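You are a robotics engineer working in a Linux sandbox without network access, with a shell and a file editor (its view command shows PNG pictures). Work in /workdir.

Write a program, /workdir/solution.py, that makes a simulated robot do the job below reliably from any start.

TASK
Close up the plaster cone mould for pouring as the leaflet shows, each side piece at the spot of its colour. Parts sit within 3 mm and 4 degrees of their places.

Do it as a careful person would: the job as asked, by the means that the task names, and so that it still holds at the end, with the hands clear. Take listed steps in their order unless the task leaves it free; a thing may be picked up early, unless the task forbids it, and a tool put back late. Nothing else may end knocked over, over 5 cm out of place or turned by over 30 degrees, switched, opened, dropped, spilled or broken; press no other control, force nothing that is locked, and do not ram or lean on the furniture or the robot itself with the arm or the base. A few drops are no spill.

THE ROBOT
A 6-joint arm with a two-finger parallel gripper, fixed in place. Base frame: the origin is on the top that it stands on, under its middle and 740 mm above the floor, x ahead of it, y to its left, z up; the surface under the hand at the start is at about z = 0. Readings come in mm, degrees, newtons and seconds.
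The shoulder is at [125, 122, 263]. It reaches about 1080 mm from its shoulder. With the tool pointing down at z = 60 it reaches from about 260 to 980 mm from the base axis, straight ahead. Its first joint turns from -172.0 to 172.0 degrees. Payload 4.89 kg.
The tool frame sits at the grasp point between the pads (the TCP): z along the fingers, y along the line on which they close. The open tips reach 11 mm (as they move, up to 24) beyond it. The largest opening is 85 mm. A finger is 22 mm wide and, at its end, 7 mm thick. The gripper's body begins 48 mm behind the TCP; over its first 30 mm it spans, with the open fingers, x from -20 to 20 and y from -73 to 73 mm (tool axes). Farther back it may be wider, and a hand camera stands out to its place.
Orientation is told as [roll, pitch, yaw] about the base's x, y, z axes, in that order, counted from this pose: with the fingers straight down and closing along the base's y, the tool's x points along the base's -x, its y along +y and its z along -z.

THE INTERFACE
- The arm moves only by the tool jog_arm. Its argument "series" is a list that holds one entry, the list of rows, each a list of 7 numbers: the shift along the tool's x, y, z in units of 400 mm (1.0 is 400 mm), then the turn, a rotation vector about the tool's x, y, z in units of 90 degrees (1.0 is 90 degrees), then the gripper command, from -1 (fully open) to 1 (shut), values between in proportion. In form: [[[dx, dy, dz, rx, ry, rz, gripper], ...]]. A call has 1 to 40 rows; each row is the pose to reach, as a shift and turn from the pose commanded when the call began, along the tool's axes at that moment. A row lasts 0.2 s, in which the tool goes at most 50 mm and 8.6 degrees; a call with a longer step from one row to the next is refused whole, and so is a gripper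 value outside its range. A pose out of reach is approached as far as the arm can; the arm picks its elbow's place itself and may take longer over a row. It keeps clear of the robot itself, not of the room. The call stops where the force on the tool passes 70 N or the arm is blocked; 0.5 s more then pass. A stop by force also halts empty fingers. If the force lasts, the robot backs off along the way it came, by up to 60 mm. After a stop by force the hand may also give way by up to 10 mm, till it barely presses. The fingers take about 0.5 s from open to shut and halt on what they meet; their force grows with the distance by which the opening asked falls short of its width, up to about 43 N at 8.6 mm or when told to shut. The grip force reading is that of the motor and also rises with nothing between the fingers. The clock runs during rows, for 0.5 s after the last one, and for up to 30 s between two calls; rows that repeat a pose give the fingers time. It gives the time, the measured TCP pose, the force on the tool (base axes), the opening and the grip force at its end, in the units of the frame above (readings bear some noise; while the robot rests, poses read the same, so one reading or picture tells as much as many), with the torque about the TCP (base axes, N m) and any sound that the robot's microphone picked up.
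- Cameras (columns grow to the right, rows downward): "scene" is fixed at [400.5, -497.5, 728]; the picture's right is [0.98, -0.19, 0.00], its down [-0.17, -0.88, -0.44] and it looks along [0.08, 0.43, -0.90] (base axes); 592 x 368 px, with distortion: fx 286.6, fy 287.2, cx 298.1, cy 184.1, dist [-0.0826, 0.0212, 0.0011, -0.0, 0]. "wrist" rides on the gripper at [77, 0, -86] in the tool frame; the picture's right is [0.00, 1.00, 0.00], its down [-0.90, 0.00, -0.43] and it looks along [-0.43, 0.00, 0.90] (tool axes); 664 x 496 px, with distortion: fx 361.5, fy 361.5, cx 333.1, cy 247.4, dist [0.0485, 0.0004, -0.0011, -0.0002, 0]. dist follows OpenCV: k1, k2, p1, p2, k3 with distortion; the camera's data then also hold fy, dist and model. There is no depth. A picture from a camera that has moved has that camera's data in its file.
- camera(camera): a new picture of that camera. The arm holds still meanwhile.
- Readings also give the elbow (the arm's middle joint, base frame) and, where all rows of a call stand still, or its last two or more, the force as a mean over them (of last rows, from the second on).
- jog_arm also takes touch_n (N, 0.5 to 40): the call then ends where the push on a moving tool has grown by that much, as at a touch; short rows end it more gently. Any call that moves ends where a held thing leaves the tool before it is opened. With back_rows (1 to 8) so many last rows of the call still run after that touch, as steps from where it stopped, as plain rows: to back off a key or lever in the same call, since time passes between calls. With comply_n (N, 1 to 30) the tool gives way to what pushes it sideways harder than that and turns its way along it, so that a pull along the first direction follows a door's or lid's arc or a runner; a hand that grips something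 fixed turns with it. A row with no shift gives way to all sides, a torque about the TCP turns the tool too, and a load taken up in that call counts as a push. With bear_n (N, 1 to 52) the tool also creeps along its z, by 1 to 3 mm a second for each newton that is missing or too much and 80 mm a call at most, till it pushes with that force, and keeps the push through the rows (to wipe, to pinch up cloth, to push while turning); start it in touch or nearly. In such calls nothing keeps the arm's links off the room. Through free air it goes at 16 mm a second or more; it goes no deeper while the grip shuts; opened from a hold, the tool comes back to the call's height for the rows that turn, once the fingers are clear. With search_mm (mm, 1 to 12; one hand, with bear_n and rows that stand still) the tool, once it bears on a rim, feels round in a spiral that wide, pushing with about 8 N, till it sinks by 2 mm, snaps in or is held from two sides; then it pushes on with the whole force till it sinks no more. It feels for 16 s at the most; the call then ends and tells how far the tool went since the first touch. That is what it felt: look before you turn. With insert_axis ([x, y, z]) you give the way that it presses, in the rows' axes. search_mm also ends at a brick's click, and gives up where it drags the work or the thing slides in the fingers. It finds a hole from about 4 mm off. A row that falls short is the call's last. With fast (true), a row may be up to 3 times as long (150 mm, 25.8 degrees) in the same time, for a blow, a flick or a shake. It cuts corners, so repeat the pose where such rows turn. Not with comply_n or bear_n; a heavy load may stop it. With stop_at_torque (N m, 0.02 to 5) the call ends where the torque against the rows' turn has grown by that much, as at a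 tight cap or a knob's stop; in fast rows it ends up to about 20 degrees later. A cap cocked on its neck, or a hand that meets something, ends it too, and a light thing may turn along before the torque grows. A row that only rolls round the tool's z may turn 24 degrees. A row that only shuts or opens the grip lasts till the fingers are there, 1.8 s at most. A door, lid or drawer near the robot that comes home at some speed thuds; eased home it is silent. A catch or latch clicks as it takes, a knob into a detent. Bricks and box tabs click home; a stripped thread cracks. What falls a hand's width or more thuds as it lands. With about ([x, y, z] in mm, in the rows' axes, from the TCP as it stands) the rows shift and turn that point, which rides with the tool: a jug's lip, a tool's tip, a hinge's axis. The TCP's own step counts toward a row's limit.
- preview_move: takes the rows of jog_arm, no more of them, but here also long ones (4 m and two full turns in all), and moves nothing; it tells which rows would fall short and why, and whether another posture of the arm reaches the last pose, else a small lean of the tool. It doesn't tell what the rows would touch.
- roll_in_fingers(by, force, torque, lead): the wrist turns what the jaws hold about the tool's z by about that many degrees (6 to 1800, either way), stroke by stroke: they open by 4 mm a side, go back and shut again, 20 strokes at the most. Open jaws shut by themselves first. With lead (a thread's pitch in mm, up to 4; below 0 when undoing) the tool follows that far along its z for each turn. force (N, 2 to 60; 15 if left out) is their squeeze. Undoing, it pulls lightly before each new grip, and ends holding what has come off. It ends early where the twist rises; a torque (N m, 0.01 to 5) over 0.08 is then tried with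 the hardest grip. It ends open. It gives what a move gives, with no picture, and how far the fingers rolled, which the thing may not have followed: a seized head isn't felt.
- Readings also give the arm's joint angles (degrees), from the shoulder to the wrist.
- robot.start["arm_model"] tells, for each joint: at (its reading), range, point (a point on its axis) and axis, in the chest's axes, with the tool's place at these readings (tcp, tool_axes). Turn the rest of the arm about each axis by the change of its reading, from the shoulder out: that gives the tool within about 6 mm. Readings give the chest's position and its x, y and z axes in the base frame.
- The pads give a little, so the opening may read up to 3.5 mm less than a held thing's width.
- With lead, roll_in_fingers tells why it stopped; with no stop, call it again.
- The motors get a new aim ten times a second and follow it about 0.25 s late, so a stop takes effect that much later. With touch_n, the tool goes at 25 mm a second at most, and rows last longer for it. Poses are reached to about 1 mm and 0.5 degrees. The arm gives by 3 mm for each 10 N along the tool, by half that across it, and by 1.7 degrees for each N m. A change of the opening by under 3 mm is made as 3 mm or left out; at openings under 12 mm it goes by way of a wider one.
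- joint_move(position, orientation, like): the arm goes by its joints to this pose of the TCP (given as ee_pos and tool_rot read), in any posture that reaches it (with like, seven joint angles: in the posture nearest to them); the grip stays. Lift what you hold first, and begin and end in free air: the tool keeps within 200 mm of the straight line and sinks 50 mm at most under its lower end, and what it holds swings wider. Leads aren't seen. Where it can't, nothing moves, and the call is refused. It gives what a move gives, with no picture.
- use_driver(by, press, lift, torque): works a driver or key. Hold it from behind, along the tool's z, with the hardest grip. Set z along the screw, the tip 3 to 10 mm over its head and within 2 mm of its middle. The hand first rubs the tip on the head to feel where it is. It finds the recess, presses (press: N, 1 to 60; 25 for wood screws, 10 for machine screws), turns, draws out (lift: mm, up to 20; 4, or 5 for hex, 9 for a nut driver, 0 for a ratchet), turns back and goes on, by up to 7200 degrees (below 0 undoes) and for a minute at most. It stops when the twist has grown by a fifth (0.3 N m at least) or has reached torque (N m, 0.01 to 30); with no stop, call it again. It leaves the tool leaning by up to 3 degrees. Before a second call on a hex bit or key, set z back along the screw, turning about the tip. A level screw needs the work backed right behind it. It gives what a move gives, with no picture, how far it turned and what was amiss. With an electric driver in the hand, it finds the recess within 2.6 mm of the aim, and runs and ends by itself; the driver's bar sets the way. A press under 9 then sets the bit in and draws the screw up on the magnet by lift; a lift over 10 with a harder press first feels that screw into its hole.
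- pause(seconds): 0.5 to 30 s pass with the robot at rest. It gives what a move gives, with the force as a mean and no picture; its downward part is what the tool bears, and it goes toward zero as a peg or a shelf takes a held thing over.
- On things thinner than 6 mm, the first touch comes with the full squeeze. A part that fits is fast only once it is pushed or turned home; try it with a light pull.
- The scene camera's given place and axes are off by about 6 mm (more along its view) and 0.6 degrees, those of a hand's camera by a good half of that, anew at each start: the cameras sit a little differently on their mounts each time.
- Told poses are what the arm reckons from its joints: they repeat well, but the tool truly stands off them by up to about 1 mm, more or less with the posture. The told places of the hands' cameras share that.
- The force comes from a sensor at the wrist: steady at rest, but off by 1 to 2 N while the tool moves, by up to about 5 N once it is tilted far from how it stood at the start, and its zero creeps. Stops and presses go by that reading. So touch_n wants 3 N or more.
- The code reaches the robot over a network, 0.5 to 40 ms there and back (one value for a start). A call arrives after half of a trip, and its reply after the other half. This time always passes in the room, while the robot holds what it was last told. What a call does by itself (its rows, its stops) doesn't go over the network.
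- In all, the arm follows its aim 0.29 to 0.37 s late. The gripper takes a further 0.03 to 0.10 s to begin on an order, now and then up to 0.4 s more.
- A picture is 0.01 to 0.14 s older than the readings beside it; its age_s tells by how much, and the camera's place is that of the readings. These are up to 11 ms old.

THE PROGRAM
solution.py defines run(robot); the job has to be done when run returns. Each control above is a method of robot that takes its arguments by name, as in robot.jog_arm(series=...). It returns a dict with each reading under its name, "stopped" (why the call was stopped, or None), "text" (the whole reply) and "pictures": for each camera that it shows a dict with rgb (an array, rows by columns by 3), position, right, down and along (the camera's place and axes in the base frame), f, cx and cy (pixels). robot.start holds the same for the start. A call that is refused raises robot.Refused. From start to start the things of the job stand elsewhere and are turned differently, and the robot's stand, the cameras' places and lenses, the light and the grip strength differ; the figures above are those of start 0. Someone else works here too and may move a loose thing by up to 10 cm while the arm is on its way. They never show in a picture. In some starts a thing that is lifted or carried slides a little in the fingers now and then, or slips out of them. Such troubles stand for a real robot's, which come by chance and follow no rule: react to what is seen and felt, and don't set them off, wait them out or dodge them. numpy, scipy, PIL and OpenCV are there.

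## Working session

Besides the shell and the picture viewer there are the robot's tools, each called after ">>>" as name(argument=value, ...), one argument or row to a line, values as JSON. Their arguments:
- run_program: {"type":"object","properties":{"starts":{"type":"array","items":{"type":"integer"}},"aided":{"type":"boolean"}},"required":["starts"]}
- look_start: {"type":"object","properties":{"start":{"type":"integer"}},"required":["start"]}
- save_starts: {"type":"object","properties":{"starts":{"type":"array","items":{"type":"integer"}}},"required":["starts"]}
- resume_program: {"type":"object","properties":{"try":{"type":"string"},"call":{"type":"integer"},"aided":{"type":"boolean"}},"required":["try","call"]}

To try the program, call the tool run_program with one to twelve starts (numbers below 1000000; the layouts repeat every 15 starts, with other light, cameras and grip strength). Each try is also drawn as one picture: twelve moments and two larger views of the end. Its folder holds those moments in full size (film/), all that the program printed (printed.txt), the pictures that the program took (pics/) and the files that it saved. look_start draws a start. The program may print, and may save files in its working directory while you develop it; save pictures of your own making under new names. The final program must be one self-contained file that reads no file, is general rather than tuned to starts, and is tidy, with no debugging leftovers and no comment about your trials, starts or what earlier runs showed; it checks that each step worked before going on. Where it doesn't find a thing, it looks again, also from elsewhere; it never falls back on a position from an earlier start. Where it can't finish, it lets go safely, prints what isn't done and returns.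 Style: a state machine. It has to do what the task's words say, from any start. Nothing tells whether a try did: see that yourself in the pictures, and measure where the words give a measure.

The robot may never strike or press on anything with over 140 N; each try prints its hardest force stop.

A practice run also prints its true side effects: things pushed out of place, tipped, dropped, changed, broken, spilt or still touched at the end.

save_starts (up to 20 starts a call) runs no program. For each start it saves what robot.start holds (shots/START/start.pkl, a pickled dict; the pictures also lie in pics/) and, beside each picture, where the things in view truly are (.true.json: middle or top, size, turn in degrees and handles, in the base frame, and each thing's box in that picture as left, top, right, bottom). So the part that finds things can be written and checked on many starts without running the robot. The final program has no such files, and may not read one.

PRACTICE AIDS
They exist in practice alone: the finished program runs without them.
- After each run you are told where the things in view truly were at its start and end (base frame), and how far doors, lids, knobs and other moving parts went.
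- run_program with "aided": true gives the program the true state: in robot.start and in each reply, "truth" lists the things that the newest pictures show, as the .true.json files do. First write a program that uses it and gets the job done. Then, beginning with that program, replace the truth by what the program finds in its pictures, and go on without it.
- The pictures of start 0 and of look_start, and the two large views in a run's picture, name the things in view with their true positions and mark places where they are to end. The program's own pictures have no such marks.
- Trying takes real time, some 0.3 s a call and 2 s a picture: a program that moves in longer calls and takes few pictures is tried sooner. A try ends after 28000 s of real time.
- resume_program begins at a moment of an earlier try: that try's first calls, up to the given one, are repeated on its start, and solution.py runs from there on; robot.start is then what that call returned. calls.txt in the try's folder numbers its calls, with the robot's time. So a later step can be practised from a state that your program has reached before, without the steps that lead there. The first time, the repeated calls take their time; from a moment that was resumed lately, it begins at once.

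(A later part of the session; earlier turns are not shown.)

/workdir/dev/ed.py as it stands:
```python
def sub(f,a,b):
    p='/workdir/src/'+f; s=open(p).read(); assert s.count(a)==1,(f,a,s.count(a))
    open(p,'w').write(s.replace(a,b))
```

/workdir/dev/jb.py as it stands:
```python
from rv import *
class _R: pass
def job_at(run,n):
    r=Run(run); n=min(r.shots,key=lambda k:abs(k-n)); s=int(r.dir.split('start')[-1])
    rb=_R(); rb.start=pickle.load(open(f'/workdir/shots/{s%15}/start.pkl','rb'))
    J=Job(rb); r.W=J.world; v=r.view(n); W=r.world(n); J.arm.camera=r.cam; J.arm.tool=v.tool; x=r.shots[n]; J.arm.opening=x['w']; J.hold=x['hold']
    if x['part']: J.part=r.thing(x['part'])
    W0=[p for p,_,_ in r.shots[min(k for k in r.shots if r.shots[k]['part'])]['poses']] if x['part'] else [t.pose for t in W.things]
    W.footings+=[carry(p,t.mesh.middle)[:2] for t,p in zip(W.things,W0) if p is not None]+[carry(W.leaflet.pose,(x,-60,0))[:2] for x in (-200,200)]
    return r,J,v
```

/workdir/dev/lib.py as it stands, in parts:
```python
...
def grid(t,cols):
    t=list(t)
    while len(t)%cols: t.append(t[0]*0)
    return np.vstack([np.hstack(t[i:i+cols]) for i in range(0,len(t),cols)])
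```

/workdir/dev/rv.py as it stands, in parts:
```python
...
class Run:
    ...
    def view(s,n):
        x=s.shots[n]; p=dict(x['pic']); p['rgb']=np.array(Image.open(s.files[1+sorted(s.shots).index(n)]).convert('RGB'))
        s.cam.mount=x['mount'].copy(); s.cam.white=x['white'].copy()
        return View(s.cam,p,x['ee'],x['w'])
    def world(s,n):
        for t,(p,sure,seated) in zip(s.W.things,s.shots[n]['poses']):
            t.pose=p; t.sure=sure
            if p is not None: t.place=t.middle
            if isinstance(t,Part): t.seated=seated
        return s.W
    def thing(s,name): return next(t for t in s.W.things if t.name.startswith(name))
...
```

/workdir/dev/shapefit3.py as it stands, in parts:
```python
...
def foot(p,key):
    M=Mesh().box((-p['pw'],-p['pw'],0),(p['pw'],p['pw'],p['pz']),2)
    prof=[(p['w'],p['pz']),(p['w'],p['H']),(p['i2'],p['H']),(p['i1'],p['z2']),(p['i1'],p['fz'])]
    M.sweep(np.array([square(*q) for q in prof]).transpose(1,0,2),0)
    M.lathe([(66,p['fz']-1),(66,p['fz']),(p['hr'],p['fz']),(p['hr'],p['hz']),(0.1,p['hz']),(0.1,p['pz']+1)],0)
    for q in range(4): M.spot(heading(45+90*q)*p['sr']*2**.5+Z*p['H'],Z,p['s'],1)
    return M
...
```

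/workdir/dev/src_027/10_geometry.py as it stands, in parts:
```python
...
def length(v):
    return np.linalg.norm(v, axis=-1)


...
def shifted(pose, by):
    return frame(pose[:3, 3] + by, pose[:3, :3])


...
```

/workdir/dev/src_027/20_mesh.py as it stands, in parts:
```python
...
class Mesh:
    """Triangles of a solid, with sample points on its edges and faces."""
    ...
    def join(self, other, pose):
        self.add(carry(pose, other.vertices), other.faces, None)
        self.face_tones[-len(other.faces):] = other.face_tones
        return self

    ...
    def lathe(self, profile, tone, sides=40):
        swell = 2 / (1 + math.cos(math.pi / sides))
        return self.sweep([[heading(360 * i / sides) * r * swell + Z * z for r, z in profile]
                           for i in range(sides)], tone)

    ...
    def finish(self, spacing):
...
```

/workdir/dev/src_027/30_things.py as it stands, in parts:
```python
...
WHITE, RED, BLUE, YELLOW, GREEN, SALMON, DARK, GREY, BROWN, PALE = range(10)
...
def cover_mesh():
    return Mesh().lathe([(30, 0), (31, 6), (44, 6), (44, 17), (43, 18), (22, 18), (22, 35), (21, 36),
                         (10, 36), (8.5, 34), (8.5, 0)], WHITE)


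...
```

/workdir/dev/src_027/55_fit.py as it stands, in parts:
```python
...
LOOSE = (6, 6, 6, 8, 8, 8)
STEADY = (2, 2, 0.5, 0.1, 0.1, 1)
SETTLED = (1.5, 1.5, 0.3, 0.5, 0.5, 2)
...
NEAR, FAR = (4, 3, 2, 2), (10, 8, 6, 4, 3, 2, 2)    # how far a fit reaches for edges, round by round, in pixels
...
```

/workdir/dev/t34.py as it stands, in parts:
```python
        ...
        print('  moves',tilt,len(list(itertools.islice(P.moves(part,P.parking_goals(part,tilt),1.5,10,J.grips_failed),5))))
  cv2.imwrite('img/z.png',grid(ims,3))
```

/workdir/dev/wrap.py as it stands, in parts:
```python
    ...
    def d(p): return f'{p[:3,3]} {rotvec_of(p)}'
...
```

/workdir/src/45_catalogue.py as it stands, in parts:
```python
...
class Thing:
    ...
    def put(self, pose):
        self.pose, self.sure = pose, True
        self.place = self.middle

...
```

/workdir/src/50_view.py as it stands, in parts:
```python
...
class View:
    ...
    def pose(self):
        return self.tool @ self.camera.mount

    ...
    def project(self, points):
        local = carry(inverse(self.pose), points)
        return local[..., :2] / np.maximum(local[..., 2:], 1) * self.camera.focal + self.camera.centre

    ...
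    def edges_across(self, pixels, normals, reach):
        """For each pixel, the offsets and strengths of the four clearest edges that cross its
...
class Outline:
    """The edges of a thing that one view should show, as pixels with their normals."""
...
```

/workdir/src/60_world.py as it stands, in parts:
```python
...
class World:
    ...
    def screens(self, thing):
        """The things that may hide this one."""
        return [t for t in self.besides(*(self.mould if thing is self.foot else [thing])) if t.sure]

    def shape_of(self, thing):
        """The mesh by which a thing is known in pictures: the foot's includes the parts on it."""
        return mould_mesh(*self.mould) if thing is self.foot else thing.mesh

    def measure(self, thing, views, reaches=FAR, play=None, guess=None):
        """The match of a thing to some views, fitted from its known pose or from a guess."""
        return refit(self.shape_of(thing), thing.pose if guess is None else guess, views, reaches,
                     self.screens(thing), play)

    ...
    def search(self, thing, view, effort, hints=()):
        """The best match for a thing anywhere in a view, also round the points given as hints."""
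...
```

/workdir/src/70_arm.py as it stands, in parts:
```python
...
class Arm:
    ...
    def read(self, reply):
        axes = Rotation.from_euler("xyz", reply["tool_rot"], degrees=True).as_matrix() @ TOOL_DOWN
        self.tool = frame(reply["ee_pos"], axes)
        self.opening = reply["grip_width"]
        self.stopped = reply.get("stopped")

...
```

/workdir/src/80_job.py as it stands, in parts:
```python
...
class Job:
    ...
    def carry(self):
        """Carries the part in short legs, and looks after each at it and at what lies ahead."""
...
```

```bash
cd /workdir/dev; cat > t35.py <<'E'
from jb import *
import re
ims=[]; res=collections.defaultdict(list)
for run in sorted(glob.glob('/workdir/runs/02[78]_*')):
    L=open(run+'/log.txt').read()
    r=Run(run)
    for who in ('hoop','cover','funnel'):
        ns=[int(m[1]) for m in re.finditer(r'\[ *(\d+) +\d+s\] INSPECT '+who,L)]
        n0=ns[-1]; k=[n for n in sorted(r.shots) if n>n0][:2]
        views=[r.view(n) for n in k]; W=r.world(k[1]); c=r.thing('cover')
        for name,off in (('ok',0),('off4',4),('off8',8)):
            if who=='hoop' and off: continue
            g=W.foot.pose@shifted(c.seat,X*off); m=W.measure(c,views,FAR[2:],SETTLED,g); e=length((m.pose-W.foot.pose@c.seat)[:3,3])
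            res[who,name].append((m.score,e))
        if who!='hoop' and len(ims)<6:
            v=views[0]; m=W.measure(c,views,FAR[2:],SETTLED,W.foot.pose@c.seat); o=Outline(v,c.mesh,m.pose,W.screens(c))
            off,s=v.edges_across(o.pixels,o.normals,2); f=(s**2/(s**2+16)*(abs(off)<1)).max(1)
            S=3; im=cv2.resize(v.rgb[:,:,::-1],None,fx=S,fy=S,interpolation=cv2.INTER_CUBIC)
            for u,q in zip((o.pixels+.5)*S-.5,f): cv2.circle(im,(int(u[0]),int(u[1])),1,(0,int(255*q),int(255*(1-q))),-1)
            x,y=(v.project(carry(m.pose,c.mesh.middle))*S).astype(int); ims.append(im[y-260:y+260,x-260:x+260])
np.set_printoptions(precision=2)
for k,v in res.items(): v=np.array(v); print(k,np.sort(v[:,0]),'err max',v[:,1].max().round(1))
cv2.imwrite('img/z.png',grid(ims,3))
E
python t35.py
```

```text
('hoop', 'ok') [0.16 0.17 0.17 0.17 0.17 0.18 0.19 0.19 0.19 0.19 0.2  0.2  0.2  0.22 0.22 0.22 0.23 0.24] err max 1.7
('cover', 'ok') [0.57 0.58 0.58 0.6  0.61 0.61 0.61 0.63 0.63 0.63 0.65 0.66 0.66 0.67 0.67 0.67 0.68 0.69] err max 1.5
('cover', 'off4') [0.57 0.57 0.59 0.59 0.6  0.61 0.61 0.63 0.63 0.63 0.65 0.65 0.66 0.67 0.67 0.67 0.68 0.69] err max 1.5
('cover', 'off8') [0.18 0.18 0.18 0.19 0.2  0.21 0.22 0.23 0.23 0.24 0.25 0.25 0.26 0.27 0.27 0.29 0.29 0.56] err max 7.5
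('funnel', 'ok') [0.55 0.56 0.57 0.58 0.58 0.6  0.62 0.62 0.62 0.64 0.64 0.66 0.68 0.69 0.69 0.71 0.71 0.74] err max 1.5
('funnel', 'off4') [0.25 0.34 0.38 0.39 0.4  0.43 0.56 0.57 0.57 0.59 0.62 0.64 0.64 0.66 0.69 0.7  0.71 0.75] err max 5.5
('funnel', 'off8') [0.23 0.24 0.25 0.25 0.25 0.26 0.27 0.28 0.33 0.33 0.33 0.35 0.36 0.37 0.37 0.37 0.38 0.39] err max 8.3
```

View /workdir/dev/img/z.png

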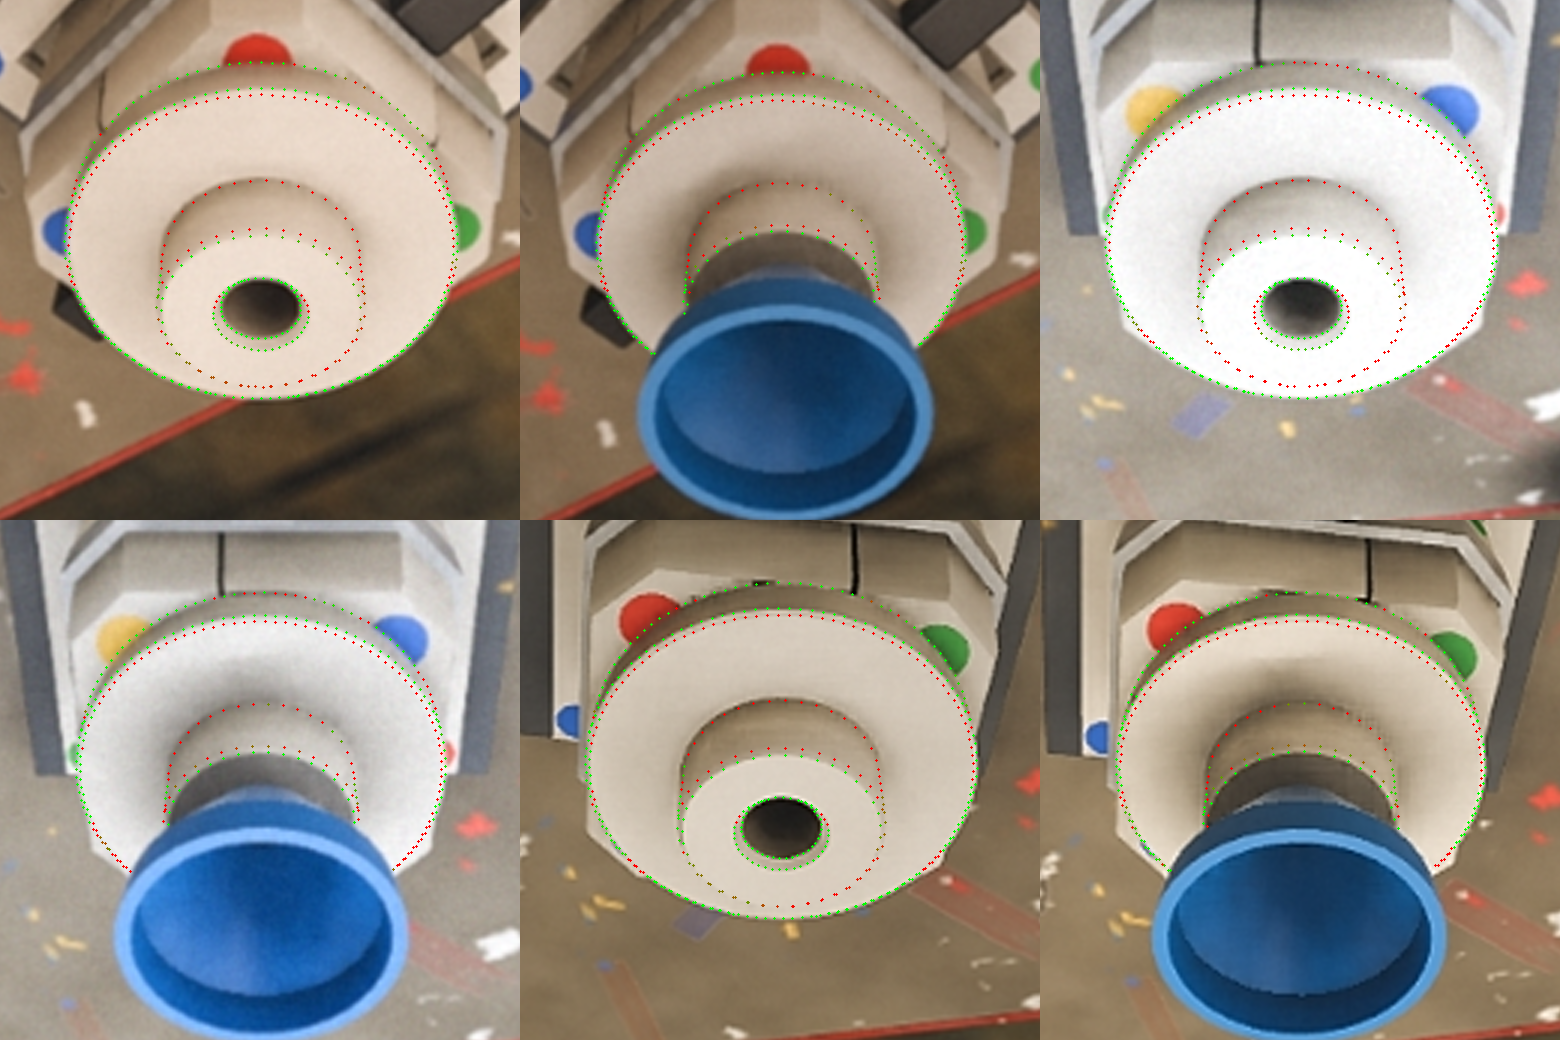

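```bash
cd /workdir/dev; cat > t36.py <<'E'
from jb import *
import re
V={'old':[(30, 0), (31, 6), (44, 6), (44, 17), (43, 18), (22, 18), (22, 35), (21, 36),(10, 36), (8.5, 34), (8.5, 0)],
 'a':[(30,0),(31,6),(44,6),(43.7,17.7),(22,17.7),(21.6,35.7),(10,35.7),(8.5,34),(8.5,0)],
 'b':[(30,0),(31,6),(44,6),(44,17.3),(22,18),(21.3,36),(10,36),(8.5,34),(8.5,0)],
 'c':[(30,0),(31,6),(44,6),(44,18),(22,18),(22,36),(10,36),(8.5,34),(8.5,0)],
 'd':[(30,0),(31,6),(44,6),(43.8,17.5),(22,18),(21.4,35.8),(10,35.8),(8.5,34),(8.5,0)]}
M={k:Mesh().lathe(v,WHITE).finish(2.5) for k,v in V.items()}
res=collections.defaultdict(list)
for run in sorted(glob.glob('/workdir/runs/02[78]_*'))[::2]+sorted(glob.glob('/workdir/runs/023*12[247]')):
    L=open(run+'/log.txt').read(); r=Run(run)
    for who,cnt in (('INSPECT hoop',2),('INSPECT cover',2),('INSPECT funnel',2),('LOCATE cover',1),('PICK cover',1),('CARRY cover',1),('PLACE cover',1)):
        n0=[int(m[1]) for m in re.finditer(r'\[ *(\d+) +\d+s\] '+who,L)][-1]; k=[n for n in sorted(r.shots) if n>n0][:cnt]
        views=[r.view(n) for n in k]; W=r.world(k[-1]); c=r.thing('cover'); h=r.shots[k[-1]]['hold']
        for name,mesh in M.items():
            c.mesh=mesh
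            if cnt==2: g=W.foot.pose@c.seat; m=W.measure(c,views,FAR[2:],SETTLED,g)
            elif h is not None: g=views[0].tool@h; m=W.measure(c,views,FAR,LOOSE,g)
            else: g=c.pose; m=W.measure(c,views)
            res[who,name].append((m.score,(m.pose-g)[2,3],length((m.pose-g)[:2,3])))
for k,v in res.items(): v=np.array(v); print(k,f'min {v[:,0].min():.2f} mean {v[:,0].mean():.2f} max {v[:,0].max():.2f} dz {v[:,1].mean():.2f} dxy {v[:,2].mean():.2f}')
E
python t36.py
```

```text
('INSPECT hoop', 'old') min 0.15 mean 0.20 max 0.24 dz -0.07 dxy 0.94
('INSPECT hoop', 'a') min 0.16 mean 0.19 max 0.24 dz -0.02 dxy 1.16
('INSPECT hoop', 'b') min 0.14 mean 0.19 max 0.25 dz -0.04 dxy 1.22
('INSPECT hoop', 'c') min 0.14 mean 0.19 max 0.23 dz -0.03 dxy 1.14
('INSPECT hoop', 'd') min 0.15 mean 0.19 max 0.22 dz -0.05 dxy 0.98
('INSPECT cover', 'old') min 0.58 mean 0.65 max 0.69 dz -0.12 dxy 0.74
('INSPECT cover', 'a') min 0.62 mean 0.66 max 0.72 dz -0.36 dxy 0.78
('INSPECT cover', 'b') min 0.71 mean 0.75 max 0.79 dz -0.24 dxy 0.72
('INSPECT cover', 'c') min 0.60 mean 0.64 max 0.67 dz -0.59 dxy 0.66
('INSPECT cover', 'd') min 0.71 mean 0.74 max 0.77 dz -0.31 dxy 0.77
('INSPECT funnel', 'old') min 0.55 mean 0.65 max 0.74 dz 0.05 dxy 0.57
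('INSPECT funnel', 'a') min 0.55 mean 0.66 max 0.75 dz -0.15 dxy 0.56
('INSPECT funnel', 'b') min 0.72 mean 0.79 max 0.86 dz -0.01 dxy 0.56
('INSPECT funnel', 'c') min 0.58 mean 0.68 max 0.77 dz -0.30 dxy 0.56
('INSPECT funnel', 'd') min 0.60 mean 0.70 max 0.82 dz -0.14 dxy 0.53
('LOCATE cover', 'old') min 0.60 mean 0.66 max 0.71 dz -0.07 dxy 1.09
('LOCATE cover', 'a') min 0.71 mean 0.77 max 0.81 dz 0.04 dxy 1.09
('LOCATE cover', 'b') min 0.73 mean 0.78 max 0.81 dz -0.19 dxy 1.11
('LOCATE cover', 'c') min 0.58 mean 0.67 max 0.72 dz -0.25 dxy 1.12
('LOCATE cover', 'd') min 0.72 mean 0.78 max 0.82 dz -0.02 dxy 1.10
('PICK cover', 'old') min 0.65 mean 0.71 max 0.80 dz -0.16 dxy 0.62
('PICK cover', 'a') min 0.69 mean 0.74 max 0.84 dz 0.09 dxy 0.60
('PICK cover', 'b') min 0.73 mean 0.80 max 0.84 dz -0.39 dxy 0.63
('PICK cover', 'c') min 0.51 mean 0.70 max 0.79 dz -0.75 dxy 0.61
('PICK cover', 'd') min 0.74 mean 0.79 max 0.85 dz -0.04 dxy 0.60
('CARRY cover', 'old') min 0.76 mean 0.79 max 0.82 dz 0.01 dxy 0.01
('CARRY cover', 'a') min 0.52 mean 0.60 max 0.65 dz 0.02 dxy 0.32
('CARRY cover', 'b') min 0.74 mean 0.78 max 0.81 dz -0.22 dxy 0.04
('CARRY cover', 'c') min 0.66 mean 0.70 max 0.72 dz -0.99 dxy 0.17
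('CARRY cover', 'd') min 0.57 mean 0.71 max 0.76 dz -0.04 dxy 0.16
('PLACE cover', 'old') min 0.71 mean 0.77 max 0.81 dz -0.00 dxy 0.01
('PLACE cover', 'a') min 0.55 mean 0.58 max 0.62 dz 0.09 dxy 0.40
('PLACE cover', 'b') min 0.69 mean 0.76 max 0.83 dz -0.25 dxy 0.04
('PLACE cover', 'c') min 0.59 mean 0.66 max 0.72 dz -1.01 dxy 0.19
('PLACE cover', 'd') min 0.55 mean 0.67 max 0.73 dz -0.03 dxy 0.19
```

```bash
cd /workdir; python - <<'E'
import sys; sys.path.insert(0,'dev')
from ed import sub
sub('30_things.py','''    return Mesh().lathe([(30, 0), (31, 6), (44, 6), (44, 17), (43, 18), (22, 18), (22, 35), (21, 36),
                         (10, 36), (8.5, 34), (8.5, 0)], WHITE)''','''    return Mesh().lathe([(30, 0), (31, 6), (44, 6), (44, 17.3), (22, 18), (21.3, 36), (10, 36), (8.5, 34), (8.5, 0)],
                        WHITE)''')
E
cat > dev/margins.py <<'E'
import glob,re,collections,sys,numpy as np
D=collections.defaultdict(list)
for f in sorted(glob.glob(f'/workdir/runs/{sys.argv[1]}*/log.txt')):
    st=None; run=f.split('/')[-2].replace('_start',':')
    for l in open(f):
        m=re.search(r'\] ([A-Z_]+) (.*) cpu',l)
        if m: st=(m[1],m[2].replace('red ','').replace('blue ','').replace('yellow ','').replace('green ',''))
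        n=l[1:4].strip()
        m=re.search(r'measure (?:\w+ (?=piece))?(.*) n\d ([\d.]+) sh ([\d.]+)',l)
        if m and float(m[3])>.3: D[(st[0],m[1])].append((float(m[2]),run,n))
        m=re.search(r'watch ([\d./]+) sh ([\d.]+)',l)
        if m: D[('watch',st[1])].append((max(map(float,m[1].split('/'))),run,n))
        m=re.search(r'align ([\d.]+) sh',l)
        if m: D[('align',st[1])].append((float(m[1]),run,n))
for k,v in sorted(D.items()):
    v.sort(); ok=[x for x in v if x[0]>.36]
    print(k,len(v),'low:',len(v)-len(ok),' '.join(f'{a:.2f}@{b}/{c}' for a,b,c in ok[:3]))
E
python dev/margins.py '02[2378]'
```

```text
('CALIBRATE', 'foot') 108 low: 0 0.61@027:150/56 0.63@028:204/47 0.64@027:150/56
('INSPECT', 'cover') 53 low: 0 0.56@028:202/369 0.56@028:204/392 0.56@028:209/499
('INSPECT', 'foot') 253 low: 0 0.66@027:150/369 0.67@027:150/277 0.68@028:202/247
('INSPECT', 'funnel') 26 low: 0 0.89@022:3/432 0.93@027:150/412 0.95@027:134/428
('INSPECT', 'hoop') 80 low: 0 0.77@022:131/312 0.78@027:134/335 0.78@027:150/325
('INSPECT', 'piece') 369 low: 0 0.64@027:150/243 0.67@027:150/277 0.70@027:150/243
('INSPECT', 'tip insert') 104 low: 0 0.68@022:128/181 0.68@023:128/199 0.69@023:127/203
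('LOCATE', 'cover') 18 low: 0 0.60@028:211/350 0.61@028:202/291 0.61@028:206/314
('LOCATE', 'funnel') 20 low: 0 0.81@022:3/395 0.81@028:208/364 0.83@022:13/346
('LOCATE', 'hoop') 20 low: 0 0.71@028:211/308 0.72@028:202/249 0.73@027:150/279
('LOCATE', 'piece') 83 low: 1 0.71@027:126/77 0.71@027:150/245 0.74@027:150/104
('LOCATE', 'tip insert') 18 low: 0 0.82@027:150/58 0.82@028:204/49 0.84@027:134/51
('MAKE_ROOM', 'leaflet') 15 low: 0 0.60@023:128/41 0.60@028:203/39 0.65@023:124/41
('PICK', 'cover') 54 low: 0 0.65@023:128/347 0.65@028:205/321 0.67@022:13/299
('PICK', 'funnel') 56 low: 1 0.72@022:13/349 0.74@028:208/369 0.75@028:208/367
('PICK', 'hoop') 63 low: 1 0.64@027:126/296 0.65@023:122/274 0.65@023:124/320
('PICK', 'piece') 262 low: 6 0.68@027:150/145 0.68@027:150/167 0.70@028:204/89
('PICK', 'tip insert') 56 low: 1 0.71@027:150/62 0.75@023:122/41 0.77@027:134/54
('TIDY', 'leaflet') 15 low: 0 0.60@028:203/476 0.64@022:131/409 0.64@028:206/407
('align', 'cover') 52 low: 0 0.59@027:150/357 0.60@028:202/317 0.62@027:150/359
('align', 'funnel') 53 low: 0 0.48@028:208/395 0.50@028:208/397 0.61@022:13/377
('align', 'hoop') 55 low: 0 0.48@022:131/300 0.48@028:207/300 0.49@028:209/405
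('align', 'piece') 326 low: 0 0.51@028:204/250 0.57@027:134/219 0.59@027:126/275
('align', 'tip insert') 61 low: 0 0.78@022:131/95 0.78@028:204/69 0.79@028:211/63
('watch', 'cover') 354 low: 0 0.63@027:134/379 0.63@028:202/315 0.63@028:202/319
('watch', 'funnel') 331 low: 0 0.63@028:208/395 0.66@028:208/387 0.68@028:208/393
('watch', 'hoop') 362 low: 8 0.48@028:205/310 0.55@027:150/305 0.55@027:150/307
('watch', 'piece') 1438 low: 2 0.43@028:211/261 0.47@027:126/100 0.52@022:131/117
('watch', 'tip insert') 269 low: 0 0.73@027:150/76 0.74@027:126/50 0.74@027:150/70
```

```bash
cd /workdir; grep -h "watch" runs/02[2378]*/log.txt | awk '{split($0,a,"watch "); split(a[2],b," "); n=split(b[1],c,"/"); m=0; for(i=1;i<=n;i++) if(c[i]>m) m=c[i]; if(m<0.37) print}' | cut -c1-170; cd dev; cat > t37.py <<'E'
from jb import *
ims=[]
for run,n,what in (('028_start207',300,'foot'),('028_start208',395,'foot'),('028_start204',250,'foot'),('028_start205',310,'hoop')):
    r,J,v=job_at(run,n); W=J.world; J.part.put(v.tool@J.hold); t=r.thing(what)
    m=W.measure(t,[v],FAR[2:],STEADY if what=='foot' else LOOSE); o=Outline(v,W.shape_of(t),m.pose,W.screens(t))
    off,s=v.edges_across(o.pixels,o.normals,2); f=(s**2/(s**2+16)*(abs(off)<1)).max(1); print(run,m[:2],np.average(f,weights=o.weights))
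    S=1.5; im=cv2.resize((255*(v.rgb[:,:,::-1]/255)**.7).astype(np.uint8),None,fx=S,fy=S,interpolation=cv2.INTER_CUBIC)
    for u,q in zip((o.pixels+.5)*S-.5,f): cv2.circle(im,(int(u[0]),int(u[1])),1,(0,int(255*q),int(255*(1-q))),-1)
    ims.append(im[100:,150:850])
cv2.imwrite('img/z.png',grid(ims,2))
E
python t37.py
```

```text
[289   400s]    watch 0.00 sh 0.00 w 18.0 hold [ 0.   0.3 -0.5] [0.3 0.1 0.2] low 78.2 at [271.4 473.2  87.5]  true [271.0, 473.0, 87.0] 101.0 0 Fz 4.5
[306   395s]    watch 0.00 sh 0.00 w 18.0 hold [-0.3  0.2  0. ] [-0.2 -0.1  0.3] low 78.1 at [ 436.6 -338.2   87.2]  true [437.0, -338.0, 87.0] 7.0 0 Fz 0.8
[285   367s]    watch 0.00 sh 0.00 w 17.9 hold [ 0.4  0.5 -0.1] [ 0.  -0.5  0.2] low 78.8 at [ 487.1 -350.1   88.1]  true [486.0, -350.0, 87.0] 96.0 0 Fz 0.9
[337   426s]    watch 0.00 sh 0.00 w 18.0 hold [-0.3 -0.2 -0.2] [ 0.   0.  -0.3] low 77.8 at [ 429.4 -369.9   87. ]  true [429.0, -369.0, 87.0] 176.0 0 Fz 1.1
[296   360s]    watch 0.00 sh 0.00 w 18.1 hold [ 0.6 -0.1 -0. ] [-0.   0.2 -0. ] low 78.0 at [ 510.2 -299.7   87.1]  true [511.0, -300.0, 87.0] 73.0 0 Fz 1.1
[329   424s]    watch 0.00 sh 0.00 w 18.0 hold [-0.1  0.3  0.1] [ 0.1 -0.1  0.2] low 77.9 at [ 476.6 -354.9   87.2]  true [476.0, -355.0, 87.0] -86.0 0 Fz -0.5
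[305   390s]    watch 0.00 sh 0.00 w 18.0 hold [0.5 0.6 0.1] [0.4 0.5 0.4] low 78.5 at [531.8  31.9  87.6]  true [533.0, 32.0, 87.0] 120.0 0 Fz 0.8
[125   204s]    watch 0.34/0.34/0.09/0.34/0.19/0.08/0.09/0.09 sh 0.73 w 36.0 hold [0.2 0.4 0.2] [0.3 0.  0.1] low -0.6 at [ 407.6 -222.1   47.2]  true [407.0, -222.0, 48.
[143   227s]    watch 0.32/0.32/0.11/0.32/0.22/0.08/0.09/0.07 sh 0.78 w 35.5 hold [-0.3 -0.1  0.2] [ 0.2  0.2 -0.2] low -0.8 at [ 407.7 -222.6   47.2]  true [407.0, -222.
[308   419s]    watch 0.00 sh 0.00 w 18.0 hold [0.2 0.8 0.3] [-0.4  0.   0.5] low 78.1 at [268.6 471.5  87.8]  true [270.0, 472.0, 88.0] 101.0 1 Fz 0.7
028_start207 (np.float64(0.47880397219197673), np.float64(0.6944444444444444)) 0.47880397219197673
028_start208 (np.float64(0.4615007549297947), np.float64(0.17485549132947978)) 0.542942064623288
028_start204 (np.float64(0.509189256203081), np.float64(0.6710526315789473)) 0.509189256203081
028_start205 (np.float64(0.43097872174198654), np.float64(0.019927536231884056)) 0.43097872174198654
```

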